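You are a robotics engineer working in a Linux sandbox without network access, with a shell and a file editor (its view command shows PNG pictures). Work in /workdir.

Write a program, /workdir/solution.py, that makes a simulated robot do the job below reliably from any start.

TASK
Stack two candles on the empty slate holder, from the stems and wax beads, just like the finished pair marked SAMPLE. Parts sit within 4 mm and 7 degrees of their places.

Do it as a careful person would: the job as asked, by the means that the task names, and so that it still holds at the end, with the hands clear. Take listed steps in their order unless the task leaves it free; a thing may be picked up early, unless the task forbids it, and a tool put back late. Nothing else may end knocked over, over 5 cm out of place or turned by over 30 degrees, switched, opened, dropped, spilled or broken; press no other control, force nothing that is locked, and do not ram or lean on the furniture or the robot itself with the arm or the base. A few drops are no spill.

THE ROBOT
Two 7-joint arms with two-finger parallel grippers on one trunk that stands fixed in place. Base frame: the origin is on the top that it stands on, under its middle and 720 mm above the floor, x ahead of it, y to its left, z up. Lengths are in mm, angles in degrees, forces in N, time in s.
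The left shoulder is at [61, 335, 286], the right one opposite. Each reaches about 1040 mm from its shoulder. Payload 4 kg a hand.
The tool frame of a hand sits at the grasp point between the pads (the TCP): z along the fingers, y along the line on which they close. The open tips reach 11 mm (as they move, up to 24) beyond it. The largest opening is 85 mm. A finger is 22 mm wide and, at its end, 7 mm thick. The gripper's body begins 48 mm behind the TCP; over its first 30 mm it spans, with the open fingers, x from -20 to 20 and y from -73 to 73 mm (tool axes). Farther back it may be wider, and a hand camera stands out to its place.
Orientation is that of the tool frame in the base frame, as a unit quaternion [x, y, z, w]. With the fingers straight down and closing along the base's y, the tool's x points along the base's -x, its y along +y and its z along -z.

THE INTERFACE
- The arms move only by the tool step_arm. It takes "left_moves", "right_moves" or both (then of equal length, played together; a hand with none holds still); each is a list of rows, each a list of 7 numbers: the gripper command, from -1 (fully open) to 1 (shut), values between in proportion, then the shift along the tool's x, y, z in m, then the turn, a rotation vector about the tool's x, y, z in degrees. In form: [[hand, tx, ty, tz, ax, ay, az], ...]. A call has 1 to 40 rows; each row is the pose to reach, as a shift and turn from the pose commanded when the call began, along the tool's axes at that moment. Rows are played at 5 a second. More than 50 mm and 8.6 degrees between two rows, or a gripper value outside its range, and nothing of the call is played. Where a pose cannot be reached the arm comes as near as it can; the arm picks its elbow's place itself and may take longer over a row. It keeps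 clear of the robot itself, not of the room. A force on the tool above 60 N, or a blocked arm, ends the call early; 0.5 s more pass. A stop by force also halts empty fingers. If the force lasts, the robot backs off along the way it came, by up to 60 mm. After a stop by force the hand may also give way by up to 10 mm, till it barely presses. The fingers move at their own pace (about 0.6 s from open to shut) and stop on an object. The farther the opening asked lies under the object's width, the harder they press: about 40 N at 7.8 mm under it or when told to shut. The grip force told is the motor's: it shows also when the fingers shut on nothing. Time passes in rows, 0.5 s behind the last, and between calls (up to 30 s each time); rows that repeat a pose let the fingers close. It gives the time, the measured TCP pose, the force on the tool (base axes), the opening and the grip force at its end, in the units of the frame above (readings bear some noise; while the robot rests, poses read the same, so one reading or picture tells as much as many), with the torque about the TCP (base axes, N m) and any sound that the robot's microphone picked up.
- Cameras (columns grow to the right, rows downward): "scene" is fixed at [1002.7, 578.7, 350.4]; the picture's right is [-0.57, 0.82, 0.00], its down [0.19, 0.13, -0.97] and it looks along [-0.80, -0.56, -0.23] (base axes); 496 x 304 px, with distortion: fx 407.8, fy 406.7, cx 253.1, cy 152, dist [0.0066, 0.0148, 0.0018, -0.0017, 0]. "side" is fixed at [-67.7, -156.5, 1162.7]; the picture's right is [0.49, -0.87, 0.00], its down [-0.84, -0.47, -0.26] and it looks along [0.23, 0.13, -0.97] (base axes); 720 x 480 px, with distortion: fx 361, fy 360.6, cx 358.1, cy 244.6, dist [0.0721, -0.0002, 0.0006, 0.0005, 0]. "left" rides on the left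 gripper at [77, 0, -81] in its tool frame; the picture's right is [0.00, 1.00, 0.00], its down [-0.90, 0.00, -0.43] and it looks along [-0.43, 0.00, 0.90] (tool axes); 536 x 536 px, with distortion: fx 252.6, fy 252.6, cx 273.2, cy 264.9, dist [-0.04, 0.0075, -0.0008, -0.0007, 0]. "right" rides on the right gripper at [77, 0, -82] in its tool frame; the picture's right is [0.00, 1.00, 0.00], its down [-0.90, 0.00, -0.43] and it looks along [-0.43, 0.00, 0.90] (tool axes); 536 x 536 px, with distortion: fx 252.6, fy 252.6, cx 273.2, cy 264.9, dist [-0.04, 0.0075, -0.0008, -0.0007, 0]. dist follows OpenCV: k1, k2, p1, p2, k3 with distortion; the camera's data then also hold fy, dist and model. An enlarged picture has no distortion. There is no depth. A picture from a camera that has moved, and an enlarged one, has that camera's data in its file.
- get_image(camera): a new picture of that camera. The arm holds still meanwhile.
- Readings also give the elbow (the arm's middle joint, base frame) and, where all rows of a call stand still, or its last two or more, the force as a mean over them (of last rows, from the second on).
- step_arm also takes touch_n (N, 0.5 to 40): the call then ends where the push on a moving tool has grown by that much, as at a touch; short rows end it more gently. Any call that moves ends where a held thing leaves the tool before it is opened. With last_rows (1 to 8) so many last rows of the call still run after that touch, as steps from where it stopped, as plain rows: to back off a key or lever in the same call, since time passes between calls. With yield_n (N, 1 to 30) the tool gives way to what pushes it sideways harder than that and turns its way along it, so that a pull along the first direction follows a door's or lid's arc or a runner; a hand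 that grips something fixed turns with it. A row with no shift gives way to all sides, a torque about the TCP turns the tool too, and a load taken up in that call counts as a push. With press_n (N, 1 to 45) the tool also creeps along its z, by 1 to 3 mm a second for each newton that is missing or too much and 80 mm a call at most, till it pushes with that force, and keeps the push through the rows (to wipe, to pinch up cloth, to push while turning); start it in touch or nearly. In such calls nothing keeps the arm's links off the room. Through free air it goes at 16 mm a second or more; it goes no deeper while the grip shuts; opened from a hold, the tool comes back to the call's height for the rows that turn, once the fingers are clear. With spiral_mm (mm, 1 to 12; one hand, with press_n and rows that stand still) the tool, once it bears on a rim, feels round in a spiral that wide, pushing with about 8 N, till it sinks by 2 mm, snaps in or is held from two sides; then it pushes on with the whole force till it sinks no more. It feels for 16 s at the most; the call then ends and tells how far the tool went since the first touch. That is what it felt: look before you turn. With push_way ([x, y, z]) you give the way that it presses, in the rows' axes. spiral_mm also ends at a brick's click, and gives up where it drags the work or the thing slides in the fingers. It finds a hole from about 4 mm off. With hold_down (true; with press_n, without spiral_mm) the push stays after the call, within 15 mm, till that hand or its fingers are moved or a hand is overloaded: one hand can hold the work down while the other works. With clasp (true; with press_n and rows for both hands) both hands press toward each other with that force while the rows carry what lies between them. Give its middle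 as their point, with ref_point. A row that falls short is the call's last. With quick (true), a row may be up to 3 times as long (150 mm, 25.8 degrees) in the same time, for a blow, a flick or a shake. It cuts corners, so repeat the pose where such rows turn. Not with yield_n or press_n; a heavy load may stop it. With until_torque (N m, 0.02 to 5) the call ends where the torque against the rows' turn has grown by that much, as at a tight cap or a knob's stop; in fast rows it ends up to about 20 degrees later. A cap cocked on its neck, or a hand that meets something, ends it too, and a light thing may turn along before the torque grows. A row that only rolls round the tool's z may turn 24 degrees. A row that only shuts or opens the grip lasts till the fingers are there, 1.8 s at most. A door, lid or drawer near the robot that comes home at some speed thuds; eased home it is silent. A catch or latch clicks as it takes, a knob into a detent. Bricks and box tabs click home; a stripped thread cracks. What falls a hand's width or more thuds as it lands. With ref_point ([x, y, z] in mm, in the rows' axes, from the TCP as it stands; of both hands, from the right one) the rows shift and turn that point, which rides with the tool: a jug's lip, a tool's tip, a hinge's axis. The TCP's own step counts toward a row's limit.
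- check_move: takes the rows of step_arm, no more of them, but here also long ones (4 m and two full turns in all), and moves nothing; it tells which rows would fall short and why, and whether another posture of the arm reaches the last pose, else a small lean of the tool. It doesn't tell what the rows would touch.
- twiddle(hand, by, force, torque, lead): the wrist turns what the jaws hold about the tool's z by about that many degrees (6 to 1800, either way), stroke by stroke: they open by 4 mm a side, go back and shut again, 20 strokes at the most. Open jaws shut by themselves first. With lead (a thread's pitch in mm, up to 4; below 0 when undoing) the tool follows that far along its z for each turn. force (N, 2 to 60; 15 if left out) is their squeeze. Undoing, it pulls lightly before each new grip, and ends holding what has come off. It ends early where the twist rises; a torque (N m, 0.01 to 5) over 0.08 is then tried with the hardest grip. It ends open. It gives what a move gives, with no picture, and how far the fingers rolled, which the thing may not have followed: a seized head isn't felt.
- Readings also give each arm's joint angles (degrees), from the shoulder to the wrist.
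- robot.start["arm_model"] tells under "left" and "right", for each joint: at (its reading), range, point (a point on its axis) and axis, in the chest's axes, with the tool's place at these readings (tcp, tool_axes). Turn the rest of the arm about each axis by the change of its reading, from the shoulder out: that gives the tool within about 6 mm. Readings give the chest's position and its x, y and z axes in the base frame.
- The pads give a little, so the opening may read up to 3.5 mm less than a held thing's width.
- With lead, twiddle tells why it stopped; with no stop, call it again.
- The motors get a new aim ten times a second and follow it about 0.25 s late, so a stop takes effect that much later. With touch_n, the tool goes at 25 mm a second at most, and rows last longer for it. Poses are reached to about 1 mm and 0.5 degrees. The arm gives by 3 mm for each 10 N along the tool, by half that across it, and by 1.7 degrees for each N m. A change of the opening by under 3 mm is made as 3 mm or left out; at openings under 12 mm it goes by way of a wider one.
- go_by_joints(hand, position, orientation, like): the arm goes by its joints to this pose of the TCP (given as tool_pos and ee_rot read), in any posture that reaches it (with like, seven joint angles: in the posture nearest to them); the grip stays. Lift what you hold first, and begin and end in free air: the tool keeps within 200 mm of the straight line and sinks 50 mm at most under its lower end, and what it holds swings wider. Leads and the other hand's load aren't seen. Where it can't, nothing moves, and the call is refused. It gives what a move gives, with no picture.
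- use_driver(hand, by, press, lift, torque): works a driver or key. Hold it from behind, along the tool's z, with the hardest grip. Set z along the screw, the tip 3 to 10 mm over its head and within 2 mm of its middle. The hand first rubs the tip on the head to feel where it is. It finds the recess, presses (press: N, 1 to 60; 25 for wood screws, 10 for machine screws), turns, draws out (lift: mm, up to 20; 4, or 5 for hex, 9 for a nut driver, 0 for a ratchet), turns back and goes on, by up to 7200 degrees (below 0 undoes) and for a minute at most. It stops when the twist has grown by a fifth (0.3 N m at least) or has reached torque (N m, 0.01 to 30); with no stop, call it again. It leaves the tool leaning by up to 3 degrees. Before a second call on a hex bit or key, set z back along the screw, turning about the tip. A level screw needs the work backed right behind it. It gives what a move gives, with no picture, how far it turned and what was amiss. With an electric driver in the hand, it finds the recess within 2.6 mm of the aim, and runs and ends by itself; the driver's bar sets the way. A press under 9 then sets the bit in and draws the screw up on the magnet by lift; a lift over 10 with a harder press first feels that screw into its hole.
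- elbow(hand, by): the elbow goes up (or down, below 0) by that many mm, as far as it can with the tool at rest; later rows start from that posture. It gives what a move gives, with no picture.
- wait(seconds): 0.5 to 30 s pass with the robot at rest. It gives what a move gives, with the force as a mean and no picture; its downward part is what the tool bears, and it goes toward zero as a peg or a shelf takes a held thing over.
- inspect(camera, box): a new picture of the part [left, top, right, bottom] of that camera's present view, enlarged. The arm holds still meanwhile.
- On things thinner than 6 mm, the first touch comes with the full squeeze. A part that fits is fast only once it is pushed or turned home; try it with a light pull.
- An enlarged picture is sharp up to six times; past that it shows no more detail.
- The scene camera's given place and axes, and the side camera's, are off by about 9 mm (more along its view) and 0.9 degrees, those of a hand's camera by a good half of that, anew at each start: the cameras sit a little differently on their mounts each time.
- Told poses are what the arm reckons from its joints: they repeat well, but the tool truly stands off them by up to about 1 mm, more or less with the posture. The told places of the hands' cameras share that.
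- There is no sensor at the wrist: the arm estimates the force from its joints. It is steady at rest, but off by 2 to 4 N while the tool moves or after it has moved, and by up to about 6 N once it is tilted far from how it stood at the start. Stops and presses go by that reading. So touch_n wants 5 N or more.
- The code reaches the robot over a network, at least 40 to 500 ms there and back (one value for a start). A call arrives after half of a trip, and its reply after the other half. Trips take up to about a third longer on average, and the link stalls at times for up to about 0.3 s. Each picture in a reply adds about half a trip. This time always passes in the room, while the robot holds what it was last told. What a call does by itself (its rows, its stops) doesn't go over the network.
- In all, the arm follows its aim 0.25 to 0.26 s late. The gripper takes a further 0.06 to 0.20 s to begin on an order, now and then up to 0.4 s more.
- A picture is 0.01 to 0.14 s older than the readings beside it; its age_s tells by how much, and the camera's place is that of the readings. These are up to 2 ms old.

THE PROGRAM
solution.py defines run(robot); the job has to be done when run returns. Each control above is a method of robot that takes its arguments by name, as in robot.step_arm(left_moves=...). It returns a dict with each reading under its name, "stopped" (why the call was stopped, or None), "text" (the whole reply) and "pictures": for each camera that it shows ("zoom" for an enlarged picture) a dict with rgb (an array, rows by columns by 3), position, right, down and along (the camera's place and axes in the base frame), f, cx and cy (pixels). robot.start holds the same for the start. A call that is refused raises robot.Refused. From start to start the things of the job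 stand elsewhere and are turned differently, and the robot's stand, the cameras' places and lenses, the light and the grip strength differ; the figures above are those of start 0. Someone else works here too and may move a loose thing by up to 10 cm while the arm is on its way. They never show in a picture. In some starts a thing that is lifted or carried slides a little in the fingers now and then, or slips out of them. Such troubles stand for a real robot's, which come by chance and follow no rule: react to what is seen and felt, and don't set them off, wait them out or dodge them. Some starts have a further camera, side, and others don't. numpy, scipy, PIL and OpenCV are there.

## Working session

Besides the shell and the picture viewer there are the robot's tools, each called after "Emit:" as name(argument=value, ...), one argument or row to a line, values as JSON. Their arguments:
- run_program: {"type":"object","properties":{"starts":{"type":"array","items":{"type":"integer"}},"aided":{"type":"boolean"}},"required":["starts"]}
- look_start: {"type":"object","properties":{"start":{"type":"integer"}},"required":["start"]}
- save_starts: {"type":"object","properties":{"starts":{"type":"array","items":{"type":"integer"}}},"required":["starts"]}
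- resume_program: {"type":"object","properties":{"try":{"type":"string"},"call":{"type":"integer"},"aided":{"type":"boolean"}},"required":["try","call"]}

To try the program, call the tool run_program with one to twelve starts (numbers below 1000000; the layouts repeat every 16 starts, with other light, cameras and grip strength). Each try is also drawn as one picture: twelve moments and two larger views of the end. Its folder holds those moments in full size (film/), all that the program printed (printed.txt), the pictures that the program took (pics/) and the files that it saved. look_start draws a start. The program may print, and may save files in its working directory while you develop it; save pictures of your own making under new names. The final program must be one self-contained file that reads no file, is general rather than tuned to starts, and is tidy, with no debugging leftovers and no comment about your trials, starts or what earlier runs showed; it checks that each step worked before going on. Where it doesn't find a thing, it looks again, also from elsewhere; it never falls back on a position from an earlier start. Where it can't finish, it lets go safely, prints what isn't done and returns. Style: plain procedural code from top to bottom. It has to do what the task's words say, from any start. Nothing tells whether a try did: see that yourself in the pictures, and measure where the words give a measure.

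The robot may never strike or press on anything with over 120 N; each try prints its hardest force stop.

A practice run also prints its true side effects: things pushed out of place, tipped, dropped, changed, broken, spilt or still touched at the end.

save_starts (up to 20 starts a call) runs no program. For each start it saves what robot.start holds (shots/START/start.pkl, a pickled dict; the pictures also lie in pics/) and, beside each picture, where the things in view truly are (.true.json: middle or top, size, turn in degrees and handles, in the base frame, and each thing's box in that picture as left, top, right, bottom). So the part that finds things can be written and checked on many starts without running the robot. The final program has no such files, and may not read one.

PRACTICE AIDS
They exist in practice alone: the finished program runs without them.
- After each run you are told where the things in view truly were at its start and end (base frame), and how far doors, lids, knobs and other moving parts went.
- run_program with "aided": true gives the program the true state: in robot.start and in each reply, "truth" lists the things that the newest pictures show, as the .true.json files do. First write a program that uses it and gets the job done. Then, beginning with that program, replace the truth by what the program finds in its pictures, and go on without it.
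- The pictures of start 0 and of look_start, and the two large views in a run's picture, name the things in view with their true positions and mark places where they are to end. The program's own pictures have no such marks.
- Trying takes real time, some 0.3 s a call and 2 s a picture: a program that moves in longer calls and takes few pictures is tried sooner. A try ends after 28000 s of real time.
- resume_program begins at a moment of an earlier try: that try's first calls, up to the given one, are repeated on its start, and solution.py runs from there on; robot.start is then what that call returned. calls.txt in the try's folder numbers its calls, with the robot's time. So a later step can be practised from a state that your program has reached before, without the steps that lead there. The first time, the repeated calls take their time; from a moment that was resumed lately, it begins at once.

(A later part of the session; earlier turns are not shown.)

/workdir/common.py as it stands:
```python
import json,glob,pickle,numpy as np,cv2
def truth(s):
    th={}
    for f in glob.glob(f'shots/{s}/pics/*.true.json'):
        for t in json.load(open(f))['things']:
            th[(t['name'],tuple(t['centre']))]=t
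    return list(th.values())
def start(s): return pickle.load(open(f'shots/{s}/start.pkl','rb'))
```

```bash
cd /workdir; ls; ls src runs; wc -l src/* aided.py feas.py dev.py common.py
```

```text
__pycache__
aided.py
common.py
dev.py
feas.py
mont.py
pics
runs
shots
solution.py
src
start0
v
runs:
002_start4
003_start4
004_start4
005_start4
006_start4
007_start4
008_start4
009_start0
010_start4

src:
00_head.py
10_kin.py
20_move.py
25_go.py
40_plan.py
   21 src/00_head.py
  169 src/10_kin.py
  107 src/20_move.py
   91 src/25_go.py
  141 src/40_plan.py
   63 aided.py
   50 feas.py
   51 dev.py
    8 common.py
  701 total
```

```bash
cd /workdir; cat src/00_head.py src/10_kin.py src/20_move.py
```

```text
import cv2
import numpy as np
from scipy.spatial.transform import Rotation

UP = np.array([0.0, 0.0, 1.0])
JOINT_RESERVE = np.array([8, 8, 8, 3, 8, 6, 8])
FRAME_BLOCKS = [[60, -330, 0, 0, 0, 47, 0, 240], [60, 330, 0, 0, 0, 47, 0, 240],
                [20, -330, 0, 18, 28, 6, 0, 85], [20, 330, 0, 18, 28, 6, 0, 85],
                [60, -332, 0, 0, 0, 62, 225, 335], [60, 332, 0, 0, 0, 62, 225, 335],
                [0, 0, 0, 0, 0, 52, 0, 48], [0, 0, 0, 0, 0, 47, 48, 90],
                [20, 0, 0, 50, 25, 3, 85, 109], [-60, 0, 0, 20, 0, 37, 85, 121]]
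FRAME_RODS = [([-6, 0, 110], [-235, 0, 980], 23), ([-230, 0, 900], [-230, 0, 1100], 130)]
WALL_NORMAL, WALL = np.array([-0.7071, 0.7071, 0.0]), 430.0
LINK_FLOOR = 70.0
PATH_GAP = 30.0
JOINT_WEIGHT = np.array([1.0, 1.2, 0.9, 1.0, 0.6, 0.6, 0.25])
PARKED = {"left": [-45, 5, 0, 100, 0, 75], "right": [-50, 5, 0, 100, 0, 75]}
STEM_LENGTH, STEM_RADIUS = 146.0, 5.0
SLATE_TOP, SOCKET_TOP, BOARD_TOP = 14.0, 34.0, 6.0
SIZES = dict(disc=(25, 16), saucer=(22.5, 20), drum=(16.5, 22), ball=(18, 28), cone=(19, 26), stem=(5, 146))
KINDS = dict(blue="disc", white="disc", yellow="saucer", purple="saucer", green="drum", orange="drum", pink="ball", teal="ball", red="cone", brown="cone")
# ---------------------------------------------------------------- geometry helpers

def unit(v):
    v = np.asarray(v, float)
    return v / np.maximum(np.linalg.norm(v, axis=-1, keepdims=True), 1e-9)


def norm(v):
    return np.linalg.norm(v, axis=-1)


def angle_between(a, b):
    return np.degrees(np.arccos(np.clip((unit(a) * unit(b)).sum(-1), -1, 1)))


def turn(axis, degrees):
    return Rotation.from_rotvec(np.multiply.outer(np.radians(degrees), unit(axis))).as_matrix()


def frame_of(axis):
    """Three axes as columns, the last along the given one."""
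    side = unit(np.cross([0, 1.0, 0] if abs(axis[1]) < 0.9 else [1.0, 0, 0], axis))
    return np.column_stack([side, np.cross(axis, side), axis])


def hand_axes(heading, lean):
    """The tool leans out of the vertical towards a heading, camera uppermost, jaws level."""
    return turn(UP, heading) @ turn([0, 1, 0], -np.asarray(lean, float)) @ np.diag([1.0, -1, -1])


# ---------------------------------------------------------------- arm kinematics

def read_arm(start, hand):
    """The arm's model, with its joints kept off their ends and away from singular postures."""
    arm = {key: np.array(value, float) for key, value in start["arm_model"][hand].items()}
    arm["axis"], arm["chest"] = unit(arm["axis"]), np.array(start["chest position"], float)
    arm["low"] = np.maximum(arm["range"][:, 0] + JOINT_RESERVE, [-180, -25, -115, 20, -130, 14, -180])
    arm["high"] = np.minimum(arm["range"][:, 1] - JOINT_RESERVE, [180, 100, 115, 180, 130, 180, 180])
    return arm


def forward(arm, q):
    """Tool places, tool axes, joint points and joint axes for rows of joint angles."""
    q = np.atleast_2d(q)
    R = np.tile(np.eye(3), (len(q), 1, 1))
    shift = np.tile(arm["chest"], (len(q), 1))
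    points, axes = [], []
    for i in range(7):
        point, axis = arm["point"][i], arm["axis"][i]
        points.append(R @ point + shift)
        axes.append(R @ axis)
        R = R @ turn(axis, q[:, i] - arm["at"][i])
        shift = points[-1] - R @ point
    return R @ arm["tcp"] + shift, R @ arm["tool_axes"].T, np.stack(points, 1), np.stack(axes, 1)


def follow(arm, q, p, R, steps=4):
    """The joint angles nearest to q that reach the poses, and which of them are in range."""
    q = np.atleast_2d(q).astype(float)
    for step in range(steps + 1):
        at, now, points, axes = forward(arm, q)
        miss = np.hstack([(p - at) / 300, Rotation.from_matrix(R @ now.transpose(0, 2, 1)).as_rotvec()])
        if step < steps:
            J = np.concatenate([np.cross(axes, (at[:, None] - points) / 300), axes], 2)
            gain = np.linalg.solve(J.transpose(0, 2, 1) @ J + 1e-4 * np.eye(6), miss[..., None])
            q = q + np.clip(np.degrees((J @ gain)[..., 0]), -25, 25)
    return q, (norm(miss) < 4e-3) & (joint_room(arm, q) > 0)


def joint_room(arm, q):
    """Degrees left to the nearest joint end, less a reserve."""
    return np.minimum(q - arm["low"], arm["high"] - q).min(-1)


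def postures(arm, p, R):
    """Elbow-up postures for each pose: the pose's index and the joint angles."""
    _, rest, points, axes = (a[0] for a in forward(arm, np.zeros(7)))
    sign = np.sign(axes[:, 1] + axes[:, 2])
    shoulder = points[1]
    upper, fore = points[3, 2] - points[1, 2], points[5, 2] - points[3, 2]
    line = p - R[:, :, 2] * norm(arm["tcp"] - arm["point"][5]) - shoulder
    length = norm(line)
    swings = np.radians(np.arange(-60, 61, 15))
    index = np.repeat(np.flatnonzero((length > 235) & (length < upper + fore - 10)), len(swings))
    if not len(index):
        return index, np.zeros((0, 7))
    swing = np.resize(swings, len(index))[:, None]
    line, length = line[index], length[index, None]
    side = unit(np.cross(UP, line))
    along = (upper ** 2 - fore ** 2 + length ** 2) / (2 * length)
    out = np.cross(unit(line), side) * np.cos(swing) + side * np.sin(swing)
    elbow = unit(line) * along + out * np.sqrt(upper ** 2 - along ** 2)
    hinge = unit(np.cross(elbow, line))
    upper_axes = np.stack([np.cross(hinge, unit(elbow)), hinge, unit(elbow)], 2)
    bend = angle_between(elbow, line - elbow)
    wrist_axes = (upper_axes @ turn([0, 1, 0], bend)).transpose(0, 2, 1) @ R[index] @ rest.T
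    q = np.column_stack([euler_zyz(upper_axes), bend, euler_zyz(wrist_axes)])
    leaning_back = q * [1, -1, 1, 1, 1, 1, 1] + [180, 0, 180, 0, 0, 0, 0]
    q, index = np.vstack([q, leaning_back]), np.tile(index, 2)
    q = (q * sign + 180) % 360 - 180
    near = joint_room(arm, q) > -5
    if not near.any():
        return index[near], q[near]
    q, good = follow(arm, q[near], p[index[near]], R[index[near]], 3)
    return index[near][good], q[good]


def euler_zyz(R):
    return np.degrees(np.column_stack([np.arctan2(R[:, 1, 2], R[:, 0, 2]), np.arccos(np.clip(R[:, 2, 2], -1, 1)),
                                       np.arctan2(R[:, 2, 1], -R[:, 2, 0])]))


# ---------------------------------------------------------------- clearances

def tip_reach(opening):
    """How far the finger tips stand out beyond the TCP."""
    return float(np.interp(opening, [0, 20, 43, 60, 75, 85], [24, 23.8, 22, 19, 15, 11]))


def hand_balls(opening):
    """The hand as balls [x, y, z, radius] in the tool frame."""
    gap, tip = opening / 2, tip_reach(opening)
    half = [[x, gap + 3.5, tip - 3.5, 3.5] for x in (-7.5, 0, 7.5)]
    half += [[x, gap + 7, tip - back, 7] for x in (-4.5, 4.5) for back in (13, 25, 37)]
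    knee, root = np.array([gap + 21, tip - 55]), np.array([57, -72 - opening / 6])
    half += [[x, *(knee + (root - knee) * k), 12] for x in (-6, 6) for k in (0, 0.5, 1)]
    half += [[0, 24, -85, 20], [0, 14, -66, 19], [62, 30, -153, 19]]
    middle = [[0, 0, -125, 41], [0, 0, -165, 41], [-41, 0, -96, 21], [-41, 0, -112, 21],
              [12, 0, -56, 8], [82, 0, -99, 20], [52, 0, -116, 10], [62, 0, -153, 19]]
    return np.array(half + [[x, -y, z, r] for x, y, z, r in half] + middle)


def placed(balls, p, R):
    """Tool-frame balls at each of the poses."""
    centres = p[:, None] + balls[:, :3] @ R.transpose(0, 2, 1)
    return np.concatenate([centres, np.broadcast_to(balls[:, 3:], centres.shape[:2] + (1,))], 2)


def link_balls(p, points):
    """Upper arm (6 balls), forearm (6) and wrist (3) for each posture."""
    runs = [(points[:, 1], points[:, 3], np.linspace(0.2, 1, 6), [50, 48, 48, 48, 52, 64]),
            (points[:, 3], points[:, 5], np.linspace(0.17, 1, 6), [52, 44, 42, 42, 46, 54]),
            (points[:, 5], p, np.array([0.13, 0.25, 0.36]), [44, 40, 39])]
    centres = np.concatenate([a[:, None] + (b - a)[:, None] * k[:, None] for a, b, k, _ in runs], 1)
    radii = np.concatenate([run[3] for run in runs]).astype(float)
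    return np.concatenate([centres, np.broadcast_to(radii[:, None], centres.shape[:2] + (1,))], 2)


def gap_to_blocks(balls, blocks):
    """Least gap to upright blocks [x, y, heading, half length, half width, rounding, bottom, top]."""
    gap = np.full(balls.shape[:-1], 999.0)
    for x, y, heading, long, wide, rounding, bottom, top in blocks:
        c, s = np.cos(np.radians(heading)), np.sin(np.radians(heading))
        dx, dy = balls[..., 0] - x, balls[..., 1] - y
        flat = np.hypot(np.maximum(abs(c * dx + s * dy) - long, 0), np.maximum(abs(c * dy - s * dx) - wide, 0)) - rounding
        high = np.maximum(bottom - balls[..., 2], balls[..., 2] - top)
        gap = np.minimum(gap, np.hypot(np.maximum(flat, 0), np.maximum(high, 0)) + np.minimum(np.maximum(flat, high), 0))
    return (gap - balls[..., 3]).min(-1)


def gap_to_rod(balls, a, b, radius):
    a, b = np.asarray(a, float)[..., None, :], np.asarray(b, float)[..., None, :]
    k = np.clip(((balls[..., :3] - a) * (b - a)).sum(-1) / ((b - a) ** 2).sum(-1), 0, 1)
    return (norm(balls[..., :3] - a - (b - a) * k[..., None]) - balls[..., 3] - radius).min(-1)


def gap_to_frame(balls):
    """Least gap to the robot's fixed parts: arm bases and camera mast."""
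    return np.minimum.reduce([gap_to_blocks(balls, FRAME_BLOCKS)] + [gap_to_rod(balls, *rod) for rod in FRAME_RODS])
# ---------------------------------------------------------------- moving the arms

def call(job, name, **arguments):
    reply = getattr(job["robot"], name)(**arguments)
    if "left_tool_pos" in reply:
        job["now"] = reply
    return reply


def other(hand):
    return "left" if hand == "right" else "right"


def joints(job, hand):
    return np.array(job["now"][hand + "_joint angles"], float)


def tool_pose(job, hand):
    return np.array(job["now"][hand + "_tool_pos"], float), Rotation.from_quat(job["now"][hand + "_ee_rot"]).as_matrix()


def opening_of(job, hand):
    return float(job["now"][hand + "_opening"])


def arm_rods(job, hand, q):
    """An arm as thick rods, for the other arm to keep away from."""
    p, R, points, _ = (a[0] for a in forward(job["arms"][hand], q))
    return [(points[1], points[3], 62), (points[3], points[5], 56), (points[5], p - 140 * R[:, 2], 45),
            (p - 150 * R[:, 2] + 20 * R[:, 0], p - 45 * R[:, 2], 85)]


def gaps(job, hand, q, balls, blocks, rods):
    """For each posture the least gap to the robot itself, and the least gap to the things."""
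    p, R, points, _ = forward(job["arms"][hand], q)
    tool, links = placed(balls, p, R), link_balls(p, points)
    both = np.concatenate([tool, links], 1)
    own = [gap_to_frame(both[:, np.r_[:len(balls), len(balls) + 3:len(balls) + 15]]),
           gap_to_rod(tool, points[:, 1], points[:, 3], 48),
           (WALL - both[..., :3] @ WALL_NORMAL - both[..., 3]).min(1),
           (links[..., 2] - links[..., 3]).min(1) - LINK_FLOOR]
    own += [gap_to_rod(both, *rod) - 15 for rod in rods]
    return np.minimum.reduce(own), gap_to_blocks(both, blocks)


def find_path(job, hand, start, goal, balls, blocks, rods):
    """Postures from start to goal such that the straight joint moves between them are clear."""
    arm = job["arms"][hand]
    ends = np.array([start, goal])
    own_end, things_end = gaps(job, hand, ends, balls, blocks, rods)
    height_end = forward(arm, ends)[0][:, 2]

    def clear(q):
        own, things = gaps(job, hand, q, balls, blocks, rods)
        ease = norm((q[:, None] - ends) * JOINT_WEIGHT)
        own_need = np.minimum((own_end - 2 + 0.4 * np.maximum(ease - 6, 0)).min(1), PATH_GAP)
        things_need = np.minimum((things_end - 2 + 0.6 * np.maximum(ease - 3, 0)).min(1), PATH_GAP)
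        high = forward(arm, q)[0][:, 2] > min(height_end.min() - 10, 110)
        return (own > own_need) & (things > things_need) & high

    def free(a, b):
        """Which of the straight moves from rows of a to rows of b are clear."""
        a, b = np.broadcast_arrays(np.atleast_2d(a), np.atleast_2d(b))
        good = np.ones(len(a), bool)
        for spacing in (20.0, 2.5):
            rows = np.flatnonzero(good)
            if len(rows):
                counts = (norm((b - a)[rows] * JOINT_WEIGHT) / spacing).astype(int) + 1
                which = np.repeat(rows, counts)
                k = np.concatenate([(np.arange(n) + 0.5) / n for n in counts])[:, None]
                good[which[~clear(a[which] + (b - a)[which] * k)]] = False
        return good

    if free(start, goal)[0]:
        return [goal]
    trees = [([start], [-1]), ([goal], [-1])]
    for attempt in range(14):
        samples = start + (goal - start) * job["random"].random((120, 1))
        samples += job["random"].normal(size=samples.shape) * (8 + 5 * attempt)
        samples = samples[(joint_room(arm, samples) > 0) & clear(samples)]
        samples = samples[np.argsort(norm((samples[:, None] - ends) * JOINT_WEIGHT).sum(1))][:30]
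        if not len(samples):
            continue
        links = []
        for nodes, parents in trees:
            known = np.array(nodes)
            nearest = norm((samples[:, None] - known) * JOINT_WEIGHT).argmin(1)
            good = free(known[nearest], samples)
            links.append(np.where(good, len(nodes) + np.cumsum(good) - 1, -1))
            nodes += list(samples[good])
            parents += list(nearest[good])
        met = np.flatnonzero((links[0] >= 0) & (links[1] >= 0))
        if len(met):
            halves = []
            for (nodes, parents), link in zip(trees, links):
                halves.append([])
                at = link[met[0]]
                while at >= 0:
                    halves[-1].append(nodes[at])
                    at = parents[at]
            rest, path = halves[0][::-1] + halves[1][1:], []
            while len(rest) > 1:
                reach = np.flatnonzero(free(rest[0], rest[1:]))
                rest = rest[(reach[-1] if len(reach) else 0) + 1:]
                path.append(rest[0])
            return path
    return None
```

```bash
cd /workdir; cat src/25_go.py src/40_plan.py
```

```text
def grip_value(opening):
    return float(np.clip(1 - opening / 42.5, -1, 1))


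def set_opening(job, hand, opening):
    job["grip"][hand] = grip_value(opening)
    call(job, "step_arm", **{hand + "_moves": [[job["grip"][hand], 0, 0, 0, 0, 0, 0]] * 3})


def straight_rows(job, hand, p, R, step):
    at, now = tool_pose(job, hand)
    shift = now.T @ (p - at)
    spin = np.zeros(3) if R is None else Rotation.from_matrix(now.T @ R).as_rotvec(degrees=True)
    count = int(min(40, max(norm(shift) / step, norm(spin) / 4) + 1))
    return [[job["grip"][hand], *(shift * k / 1000), *(spin * k)] for k in np.arange(1, count + 1) / count]


def glide(job, hand, p, R=None, step=14.0, **options):
    """A straight move; tells whether it ran to its end."""
    reply = call(job, "step_arm", **{hand + "_moves": straight_rows(job, hand, p, R, step)}, **options)
    return reply["stopped"] is None


def in_reach(job, hand, p, R=None):
    return "fall short" not in call(job, "check_move", **{hand + "_moves": straight_rows(job, hand, p, R, 8.0)})["text"]


def carried_balls(job, hand):
    """The hand with whatever it holds."""
    balls = hand_balls(opening_of(job, hand))
    held = job["held"][hand]
    return balls if held is None else np.vstack([balls, thing_balls(held)])


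def travel(job, hand, goal):
    """Takes the arm to a posture along a clear path; tells whether it got there."""
    arm, holding = job["arms"][hand], job["held"][hand] is not None
    rods = arm_rods(job, other(hand), joints(job, other(hand)))
    for _ in range(3):
        path = find_path(job, hand, joints(job, hand), goal, carried_balls(job, hand), obstacles(job), rods)
        if path is None:
            return False
        on_course = True
        for corner in path:
            start = joints(job, hand)
            for q in legs(arm, start, corner):
                p, R = (a[0] for a in forward(arm, q)[:2])
                try:
                    reply = call(job, "go_by_joints", hand=hand, position=p.tolist(), like=q.tolist(),
                                 orientation=Rotation.from_matrix(R).as_quat().tolist())
                except job["robot"].Refused as refusal:
                    trace("refused", refusal, q.round())
                    on_course = False
                    break
                if holding and lost_hold(job, hand):
                    return False
                off = norm(forward(arm, joints(job, hand))[2][0] - forward(arm, q)[2][0]).max()
                if reply["stopped"] or off > 35 or abs(joints(job, hand) - q).max() > 45:
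                    trace("off course", reply["stopped"], q.round(), joints(job, hand))
                    on_course = False
                    break
            if not on_course:
                break
        if on_course:
            return True
    return False


def legs(arm, start, end):
    """Postures along a straight joint move, spaced so that the tool stays near the chord of each leg."""
    for count in range(1, 9):
        q = start + (end - start) * np.linspace(0, 1, 2 * count + 1)[:, None]
        p = forward(arm, q)[0]
        bulge = p[1::2] - (p[:-1:2] + p[2::2]) / 2
        if norm(bulge).max() < 35 and abs(end - start)[:6].max() / count < 70 and abs(end - start)[6] / count < 130:
            break
    return q[2::2]


def parked(job, hand):
    return np.append(PARKED[hand], np.clip(joints(job, hand)[6], -160, 160))


def park(job, hand):
    return abs(joints(job, hand) - parked(job, hand)).max() < 15 or travel(job, hand, parked(job, hand))


def lost_hold(job, hand):
    return opening_of(job, hand) < 0.55 * job["held"][hand]["width"]
# ---------------------------------------------------------------- planning grasps and placements

def thing_balls(thing):
    """A bead or stem as balls, in the frame that its centre and axis are given in."""
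    radius, height = SIZES[thing["kind"]]
    if thing["kind"] == "stem":
        return np.array([[*(thing["centre"] + thing["axis"] * k), 6] for k in np.linspace(-67, 67, 12)])
    ball = min(radius, height / 2)
    ring = frame_of(thing["axis"])[:, :2] @ np.array([np.cos(np.arange(8) * np.pi / 4), np.sin(np.arange(8) * np.pi / 4)])
    return np.column_stack([thing["centre"] + ring.T * (radius - ball), np.full(8, ball)])


def thing_blocks(thing):
    radius, height = SIZES[thing["kind"]]
    (x, y, z), axis = thing["centre"], thing["axis"]
    upright, flat = abs(axis[2]), norm(axis[:2])
    half_high = height / 2 * upright + radius * flat
    heading = np.degrees(np.arctan2(axis[1], axis[0]))
    return [[x, y, heading, height / 2 * flat, 0, radius, z - half_high, z + half_high]]


def holder_blocks(sockets):
    middle, along = sockets.mean(0), sockets[1] - sockets[0]
    slate = [*middle[:2], np.degrees(np.arctan2(along[1], along[0])), 100, 42.5, 0, 0, SLATE_TOP]
    return [slate] + [[*socket[:2], 0, 0, 0, 15, 0, SOCKET_TOP] for socket in sockets]


def obstacles(job, without=()):
    """All known things as upright blocks."""
    blocks = list(job["fixtures"])
    if job["sockets"] is not None and "holder" not in without:
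        blocks += holder_blocks(job["sockets"])
    for name, thing in job["things"].items():
        if name not in without and thing["centre"] is not None:
            blocks += thing_blocks(thing)
    return blocks


def ground(job):
    """The table and the boards, which finger tips may come very close to."""
    return [[0, 0, 0, 3000, 3000, 0, -50, 0]] + [[*board, 117.5, 77.5, 0, 0, BOARD_TOP] for board in job["boards"]]


def nearby(blocks, point, distance=420):
    return [block for block in blocks if norm(block[:2] - point[:2]) < distance + block[3]]


def quality(own, things):
    """1 for ample room, 0 for the least that will do, below 0 for too little."""
    return np.minimum(np.minimum((own - 7) / 20, (things - 2) / 9), 1)


def descents(job, hand, p, R, rises, balls, blocks):
    """Postures above the poses, and the room that each has on its way straight down through the rises."""
    arm = job["arms"][hand]
    index, top = postures(arm, p + UP * rises[0], R)
    room = np.full((len(index), len(rises)), -9.0)
    rods = arm_rods(job, other(hand), parked(job, other(hand)))
    blocks = nearby(blocks, p.mean(0))
    alive, q, least = np.arange(len(index)), top, np.ones(len(index))
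    for k, rise in enumerate(rises):
        if not len(alive):
            break
        q, good = follow(arm, q, p[index[alive]] + UP * rise, R[index[alive]], 3 if k else 0)
        least = np.minimum(least, np.minimum(quality(*gaps(job, hand, q, balls, blocks, rods)), 0.6 + joint_room(arm, q) / 10))
        good &= least > 0
        alive, q, least = alive[good], q[good], least[good]
        room[alive, k] = least
    return index, top, room


def effort(job, hand, q, start=None):
    """A small cost for long ways and strained postures."""
    start = joints(job, hand) if start is None else start
    return norm((q - start) * JOINT_WEIGHT) / 900 + (abs(q[..., 2]) + abs(q[..., 4])) / 1200


def grasp_point(kind, lean, level):
    """Where a thing's middle lies in the tool frame when the pads' lowest corner is this far above its foot."""
    radius, height = SIZES[kind]
    axes = hand_axes(0.0, lean)
    tip = tip_reach(2 * radius)
    if kind == "stem":
        return np.array([0, 0, tip - 15]) + axes[2] * (height / 2 - level)
    sin, cos = np.sin(np.radians(lean)), np.cos(np.radians(lean))
    corner = np.array([-np.sign(lean) * 7.5, 0, tip - 3.5])
    ahead = np.sign(lean) * np.interp(abs(lean), [0, 20, 45, 60], [7.5, 3, 0, -2])
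    return corner + axes.T @ [ahead, 0, height / 2 - level - 3.5]


def plan_grasps(job, hand, name, lean):
    """The best grasp of a thing at this lean from its axis, or None."""
    thing = job["things"][name]
    kind, (radius, height) = thing["kind"], SIZES[thing["kind"]]
    opening = 2 * radius + (20 if kind == "stem" else 13)
    levels = {"stem": [95, 120], "cone": [1.0, 2.5], "ball": [2.5, 5, 8], "drum": [2.5, 5, 8]}.get(kind, [1.5, 3.5, 6])
    headings = np.arange(0, 360, 10.0)
    R = frame_of(thing["axis"]) @ hand_axes(headings, np.full(len(headings), lean))
    chosen = np.full(len(R), -1)
    points = np.array([grasp_point(kind, lean, level) for level in levels])
    for k in reversed(range(len(levels))):
        p = thing["centre"] - R @ points[k]
        floor_gap = np.minimum(*(gap_to_blocks(placed(hand_balls(w), p, R), ground(job)) for w in (opening, 2 * radius)))
        chosen[floor_gap > 0.4] = k
    R, chosen = R[chosen >= 0], chosen[chosen >= 0]
    if not len(R):
        return None
    p = thing["centre"] - np.einsum("nij,nj->ni", R, points[chosen])
    rises = np.array([75, 50, 25, 10, 0.0])
    index, top, room = descents(job, hand, p, R, rises, hand_balls(opening), obstacles(job, [name]))
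    if not len(index) or room[:, -1].max() < 0:
        return None
    worth = room[:, -1] - 0.2 * chosen[index] - effort(job, hand, top)
    k = worth.argmax()
    i = index[k]
    held = dict(name=name, kind=kind, width=2 * radius, centre=points[chosen[i]], axis=R[i].T @ thing["axis"])
    return dict(hand=hand, lean=lean, p=p[i], R=R[i], posture=top[k], rise=rises[0], opening=opening, held=held,
                room=room[k, -1], worth=worth[k])


def plan_placing(job, hand, held, seat, axis, hover, without, stem=None, start=None):
    """The best way to lower a held thing until its middle is at the seat, from this much higher up."""
    headings = np.arange(0, 360, 7.5)
    R = frame_of(axis) @ turn(UP, headings) @ frame_of(held["axis"]).T
    p = seat - R @ held["centre"]
    drops = [36.0, 24.0, 12.0, 0.0] if stem else [0.0]
    rises = np.array([*np.linspace(hover, drops[0], 4)[:-1], *drops]) if hover > drops[0] + 3 else np.linspace(hover, 0, 4)
    balls = hand_balls(held["width"] + 12)
    index, top, room = descents(job, hand, p, R, rises, balls, obstacles(job, without))
    if not len(index):
        return None
    if stem:
        for k, rise in enumerate(rises):
            if gap_to_blocks(placed(balls, p[:1] + UP * rise, R[:1]), thing_blocks(stem))[0] < 2:
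                room[:, k:] = -9
    allowed = rises <= drops[0]
    worth = np.where((room > 0) & allowed, room - rises / 70 - effort(job, hand, top, start)[:, None], -9)
    if worth.max() == -9:
        return None
    k, end = np.unravel_index(worth.argmax(), worth.shape)
    return dict(p=p[index[k]], R=R[index[k]], posture=top[k], drop=rises[end], room=room[k, end], worth=worth[k, end])
```

```bash
cd /workdir; cat aided.py feas.py dev.py common.py mont.py
```

```text
import sys,pickle; sys.path.insert(0,'/workdir')
exec(open('/workdir/feas.py').read().split("if __name__")[0])
import dev
def run(robot):
    S=robot.start; job=newjob(S,robot); world(job,S['truth']); log=[]
    def shot(hand,tag,name,X,size):
        r=call(job,'get_image',camera=hand); c=r['pictures'][hand]
        if tag=='held' and 'stem' not in name: return r
        u,v=dev.project(c,X)[0]; w=max(45,size*c['f']/norm(X-c['position'])); u,v=np.clip([u,v],w,535-w)
        z=call(job,'inspect',camera=hand,box=[int(u-w),int(v-w),int(u+w),int(v+w)])
        log.append(dict(tag=tag,name=name,hand=hand,full=c,zoom=z['pictures']['zoom'],truth=r.get('truth'),now={k:v for k,v in r.items() if k not in('pictures','truth','text')},guess=X))
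        return r
    def tr(r,name,near):
        c=[t for t in r['truth'] if t['name'].startswith(name if not name.startswith('stem') else 'wax stem')]
        return min(c,key=lambda t:norm(np.array(t['centre'])-near)) if c else None
    park(job,'left'); park(job,'right')
    for b in ([244,78,268,104],[244,102,268,130],[275,84,299,110],[275,104,299,132]):
        cx,cy=(b[0]+b[2])//2,(b[1]+b[3])//2; call(job,'inspect',camera='scene',box=[cx-30,cy-19,cx+30,cy+19])
    try:
      for k in (0,1):
        stack=[]
        for n in ['stem%d'%k]+ORDER[k]:
            th=job['things'][n]
            for attempt in range(2):
                opts=[]
                for lean in (32,42,52):
                    for hand in ('right','left'):
                        g=plan_grasps(job,hand,n,lean)
                        pl=g and place_for(job,hand,g['held'],k,stack,g['posture'])
                        if pl: opts.append((min(g['room'],pl['room'])+0.5*(g['worth']+pl['worth'])-lean/100,len(opts),g,pl))
                    if opts and min(max(opts)[2]['room'],max(opts)[3]['room'])>0.7: break
                _,_,g,pl=max(opts); hand=g['hand']
                park(job,other(hand)); set_opening(job,hand,g['opening'])
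                ok=travel(job,hand,g['posture'])
                r=shot(hand,'hover',n,th['centre'],45 if th['kind']!='stem' else 80); t=tr(r,n,th['centre'])
                if t and norm(np.array(t['centre'])-th['centre'])>2: print('MOVED',n,th['centre'],t); th['centre']=np.array(t['centre'])
                else: break
            print(n,hand,g['lean'],'room %.2f'%g['room'],'travel',ok,'t',job['now']['time_s'],joints(job,hand).round())
            if not ok: return
            glide(job,hand,g['p']+UP*12,g['R']); e1=tool_pose(job,hand)[0]-g['p']-UP*12
            ok=glide(job,hand,g['p'],g['R'],step=4); e2=tool_pose(job,hand)[0]-g['p']
            set_opening(job,hand,0); print('   err',e1.round(1),e2.round(1),ok,'opening',opening_of(job,hand),job['now'][hand+'_grip_force'],job['now'][hand+'_ft_force'],(tool_pose(job,hand)[0]-g['p']).round(1))
            job['held'][hand]=g['held']; c0=th['centre']; th['centre']=None
            glide(job,hand,g['p']+UP*g['rise'],step=10)
            p,R=tool_pose(job,hand); r=shot(hand,'held',n,p+R@g['held']['centre'],45 if th['kind']!='stem' else 80); t=tr(r,n,p)
            print('   held',opening_of(job,hand),t and ((R.T@(t['centre']-p)-g['held']['centre']).round(1),t['tilt']))
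            pl=place_for(job,hand,g['held'],k,stack)
            hover=55 if not stack else 172-SOCKET_TOP-sum(SIZES[KINDS[m]][1] for m in stack[1:])
            ok=travel(job,hand,pl['posture'])
            if not ok: print('travel failed',job['now']['stopped'],opening_of(job,hand)); shot(hand,'lost',n,p,45); return
            glide(job,hand,pl['p']+UP*hover,pl['R'])
            p,R=tool_pose(job,hand); r=shot(hand,'above',n,p+R@g['held']['centre'],45 if th['kind']!='stem' else 80); t=tr(r,n,p)
            print('   above',(p-pl['p']-UP*hover).round(1),t and ((R.T@(t['centre']-p)-g['held']['centre']).round(1),t['tilt']),stack and tr(r,'stem',p)['centre'],stack and tr(r,'stem',p)['tilt'],'room %.2f'%pl['room'],pl['drop'],joints(job,hand).round())
            ok=glide(job,hand,pl['p']+UP*pl['drop'],pl['R'],step=5,touch_n=7)
            print('   down',ok,(job['now']['stopped'] or '')[:60],(tool_pose(job,hand)[0]-pl['p']).round(1),job['now'][hand+'_ft_force'])
            set_opening(job,hand,g['held']['width']+12); job['held'][hand]=None
            glide(job,hand,pl['p']+UP*(hover+10),pl['R'])
            z=SOCKET_TOP+sum(SIZES[KINDS[m]][1] for m in stack[1:])+SIZES[th['kind']][1]/2 if stack else 87
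            th['centre']=np.array([*job['sockets'][k][:2],z]); th['axis']=UP.copy(); stack.append(n)
            r=shot(hand,'after',n,th['centre'],60); t=tr(r,n,th['centre']); print('   after',t and ((t['centre']-th['centre']).round(1),t['tilt']))
      park(job,hand)
    finally:
        pickle.dump(log,open('log.pkl','wb'))
import sys,time
for f in ('00_head','10_kin','20_move','25_go','40_plan'): exec(open(f'/workdir/src/{f}.py').read())
from common import *
def trace(*a): print(*a)
def world(job,T):
    job['things']={}; job['fixtures']=[]; job['boards']=[]
    for t in T:
        n=t['name']; c=np.array(t['centre'],float)
        if n=='slate holder':
            d=np.array([np.cos(np.radians(t['yaw'])),np.sin(np.radians(t['yaw'])),0])*55; d*=np.sign(d[0]+d[1]); c[2]=34
            job['sockets']=np.array([c-d,c+d])
        elif n=='wax stem':
            job['things']['stem%d'%(c[0]>0)]=dict(kind='stem',centre=c,axis=UP.copy()); job['fixtures'].append([c[0],c[1],0,0,0,23,0,30])
            if c[0]<0: job['boards'].append([c[0]+88,c[1]+28,45.])
        elif n=='right bead board': job['boards'].append([c[0],c[1],t['yaw']])
    for t in T:
        n=t['name']; c=np.array(t['centre'],float)
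        if n.endswith('wax bead'):
            a=UP.copy()
            if t['tilt']>1:
                b=min(job['boards'],key=lambda b:norm(c[:2]-b[:2])); Rb=turn(UP,b[2]); l=Rb.T@(c-[b[0],b[1],0]); e=abs(l[:2])-[117.5,77.5]; o=np.zeros(3); k=e.argmax(); o[k]=np.sign(l[k])
                a=unit(UP+Rb@o*np.tan(np.radians(t['tilt'])))
            job['things'][n.split()[0]]=dict(kind=KINDS[n.split()[0]],centre=c,axis=a)
ORDER=[['blue','pink','yellow','green','red'],['purple','orange','white','teal','brown']]
def newjob(S,robot=None):
    return dict(robot=robot,now=S,arms={h:read_arm(S,h) for h in ('left','right')},random=np.random.default_rng(0),held=dict(left=None,right=None),grip=dict(left=-1,right=-1),sockets=None)
def place_for(job,hand,held,k,stack,start=None):
    s=job['sockets'][k]
    if held['kind']=='stem': return plan_placing(job,hand,held,s+UP*(SLATE_TOP-SOCKET_TOP+73),UP,55,[held['name']],start=start)
    h=SIZES[held['kind']][1]; z=SOCKET_TOP+sum(SIZES[KINDS[n]][1] for n in stack[1:])
    return plan_placing(job,hand,held,s+UP*(z-SOCKET_TOP+h/2+1),UP,172-z,[held['name']]+stack,stem=job['things'][stack[0]],start=start)
if __name__=='__main__':
  for s in map(int,sys.argv[1:]):
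    S=start(s); job=newjob(S); world(job,truth(s)); print('==',s); t0=time.time()
    for k in (0,1):
        stack=[]
        for n in ['stem%d'%k]+ORDER[k]:
            opts=[];picks=[]
            for lean in (32,42,52):
                for hand in ('right','left'):
                    g=plan_grasps(job,hand,n,lean)
                    if g is None: continue
                    picks.append((round(g['room'],2),hand[0],lean))
                    pl=place_for(job,hand,g['held'],k,stack)
                    if pl: opts.append((round(min(g['room'],pl['room']),2),hand[0],lean,round(g['room'],2),round(pl['room'],2),pl['drop']))
                if opts and max(opts)[0]>0.7: break
            if not opts or max(opts)[0]<0.7: print('  ',n,job['things'][n]['centre'],str(max(opts) if opts else None).replace('np.float64',''),str(max(picks) if picks else None).replace('np.float64',''))
            th=job['things'][n]; z=SOCKET_TOP+sum(SIZES[KINDS[m]][1] for m in stack[1:])+SIZES[th['kind']][1]/2 if stack else 87
            th['centre']=np.array([*job['sockets'][k][:2],z]); th['axis']=UP.copy(); stack.append(n)
    print('  t',round(time.time()-t0))
import numpy as np, cv2, pickle
from scipy.spatial.transform import Rotation as Rot
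def unit(v): v=np.asarray(v,float); return v/np.linalg.norm(v)
def pose(r,h): return np.array(r[h+'_tool_pos'],float), Rot.from_quat(r[h+'_ee_rot']).as_matrix()
CAM_P=np.array([77.,0,-81]); a=np.radians(25.55)
CAM_R=np.array([[0,1,0],[-np.cos(a),0,-np.sin(a)],[-np.sin(a),0,np.cos(a)]]).T
def look_pose(c,target,down):
    z=unit(np.array(target,float)-c); d=np.array(down,float); d=unit(d-z*(d@z)); Rc=np.c_[np.cross(d,z),d,z]
    R=Rc@CAM_R.T; return np.array(c,float)-R@CAM_P,R
def rows(p0,R0,p1,R1,g,step=40,ang=7):
    d=R0.T@(np.array(p1)-p0); w=Rot.from_matrix(R0.T@R1).as_rotvec(degrees=True)
    n=int(max(1,np.ceil(np.linalg.norm(d)/step),np.ceil(np.linalg.norm(w)/ang)))
    return [[g,*(d*i/n/1000),*(w*i/n)] for i in range(1,n+1)]
def grasp_R(az,tilt,cam_up=True):
    """tool points towards azimuth az, tilt from the vertical; camera on the upper side"""
    az,tilt=np.radians([az,tilt]); h=np.array([np.cos(az),np.sin(az),0]); u=np.array([0,0,1.])
    z=h*np.sin(tilt)-u*np.cos(tilt); x=h*np.cos(tilt)+u*np.sin(tilt)
    if not cam_up: x=-x
    return np.c_[x,np.cross(z,x),z]
def skew(a): return np.array([[0,-a[2],a[1]],[a[2],0,-a[0]],[-a[1],a[0],0]])
def fk(m,chest,q):
    q=np.atleast_2d(q); n=len(q); R=np.tile(np.eye(3),(n,1,1)); t=np.tile(np.array(chest,float),(n,1)); P=[];A=[]
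    for i in range(7):
        a=unit(m['axis'][i]); p=np.array(m['point'][i]); K=skew(a); th=np.radians(q[:,i]-m['at'][i])[:,None,None]
        P.append(R@p+t); A.append(R@a)
        Ri=np.eye(3)+np.sin(th)*K+(1-np.cos(th))*(K@K)
        t=t+np.einsum('nij,nj->ni',R,p-Ri@p); R=R@Ri
    return R@np.array(m['tcp'])+t, R@np.array(m['tool_axes']).T, np.stack(P,1), np.stack(A,1)
def project(c,X):
    X=np.atleast_2d(X)-c['position']; x=X@c['right']/(X@c['along']); y=X@c['down']/(X@c['along'])
    if 'dist' in c:
        k1,k2,p1,p2,k3=c['dist']; r=x*x+y*y; k=1+k1*r+k2*r*r+k3*r**3
        x,y=x*k+2*p1*x*y+p2*(r+2*x*x), y*k+p1*(r+2*y*y)+2*p2*x*y
    return np.c_[c['cx']+c['f']*x, c['cy']+c.get('fy',c['f'])*y]
def ray(c,uv):
    uv=np.atleast_2d(np.array(uv,float)); K=np.array([[c['f'],0,c['cx']],[0,c.get('fy',c['f']),c['cy']],[0,0,1]])
    xy=cv2.undistortPoints(uv[:,None],K,np.array(c.get('dist',[0]*5),float))[:,0]
    return np.c_[xy,np.ones(len(xy))]@np.array([c['right'],c['down'],c['along']])
def loadcam(f):
    import json
    c=json.load(open(f+'.json')); c={k:(np.array(v) if isinstance(v,list) else v) for k,v in c.items()}; c['bgr']=cv2.imread(f+'.png'); c['rgb']=c['bgr'][...,::-1].copy(); return c
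def ik(m,chest,p,R,seeds,it=40):
    q=np.array(seeds,float); rg=np.array(m['range'])
    for _ in range(it):
        t,Rt,P,A=fk(m,chest,q)
        e=np.c_[(p-t)/300,Rot.from_matrix(R@Rt.transpose(0,2,1)).as_rotvec()]
        J=np.concatenate([np.cross(A,(t[:,None]-P)/300),A],2).transpose(0,2,1)
        dq=np.einsum('nji,nj->ni',J,np.linalg.solve(J@J.transpose(0,2,1)+1e-3*np.eye(6),e[...,None])[...,0])
        dq*=np.minimum(1,0.5/(np.abs(dq).max(1,keepdims=True)+1e-9))
        q=q+np.degrees(dq); q=np.clip((q+180)%360-180,rg[:,0]+1,rg[:,1]-1)
    return q[np.linalg.norm(e,axis=1)<2e-3]
import json,glob,pickle,numpy as np,cv2
def truth(s):
    th={}
    for f in glob.glob(f'shots/{s}/pics/*.true.json'):
        for t in json.load(open(f))['things']:
            th[(t['name'],tuple(t['centre']))]=t
    return list(th.values())
def start(s): return pickle.load(open(f'shots/{s}/start.pkl','rb'))
import sys,cv2,numpy as np
def mont(files,out,cols=3,w=560,h=None):
    ims=[]
    h=h or w
    for f in files:
        im=cv2.imread(f) if isinstance(f,str) else f
        k=min(w/im.shape[1],h/im.shape[0]); im=cv2.resize(im,None,fx=k,fy=k,interpolation=cv2.INTER_AREA if k<1 else cv2.INTER_CUBIC)
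        c=np.zeros((h,w,3),np.uint8); c[:im.shape[0],:im.shape[1]]=im[:h,:w]
        if isinstance(f,str): cv2.putText(c,f.split('/')[-1][:-4],(3,16),0,0.5,(0,255,255),1)
        ims.append(c)
    while len(ims)%cols: ims.append(ims[0]*0)
    cv2.imwrite(out,np.vstack([np.hstack(ims[i:i+cols]) for i in range(0,len(ims),cols)]))
if __name__=='__main__': mont(sys.argv[3:],'v/a.png',int(sys.argv[1]),int(sys.argv[2]))
```

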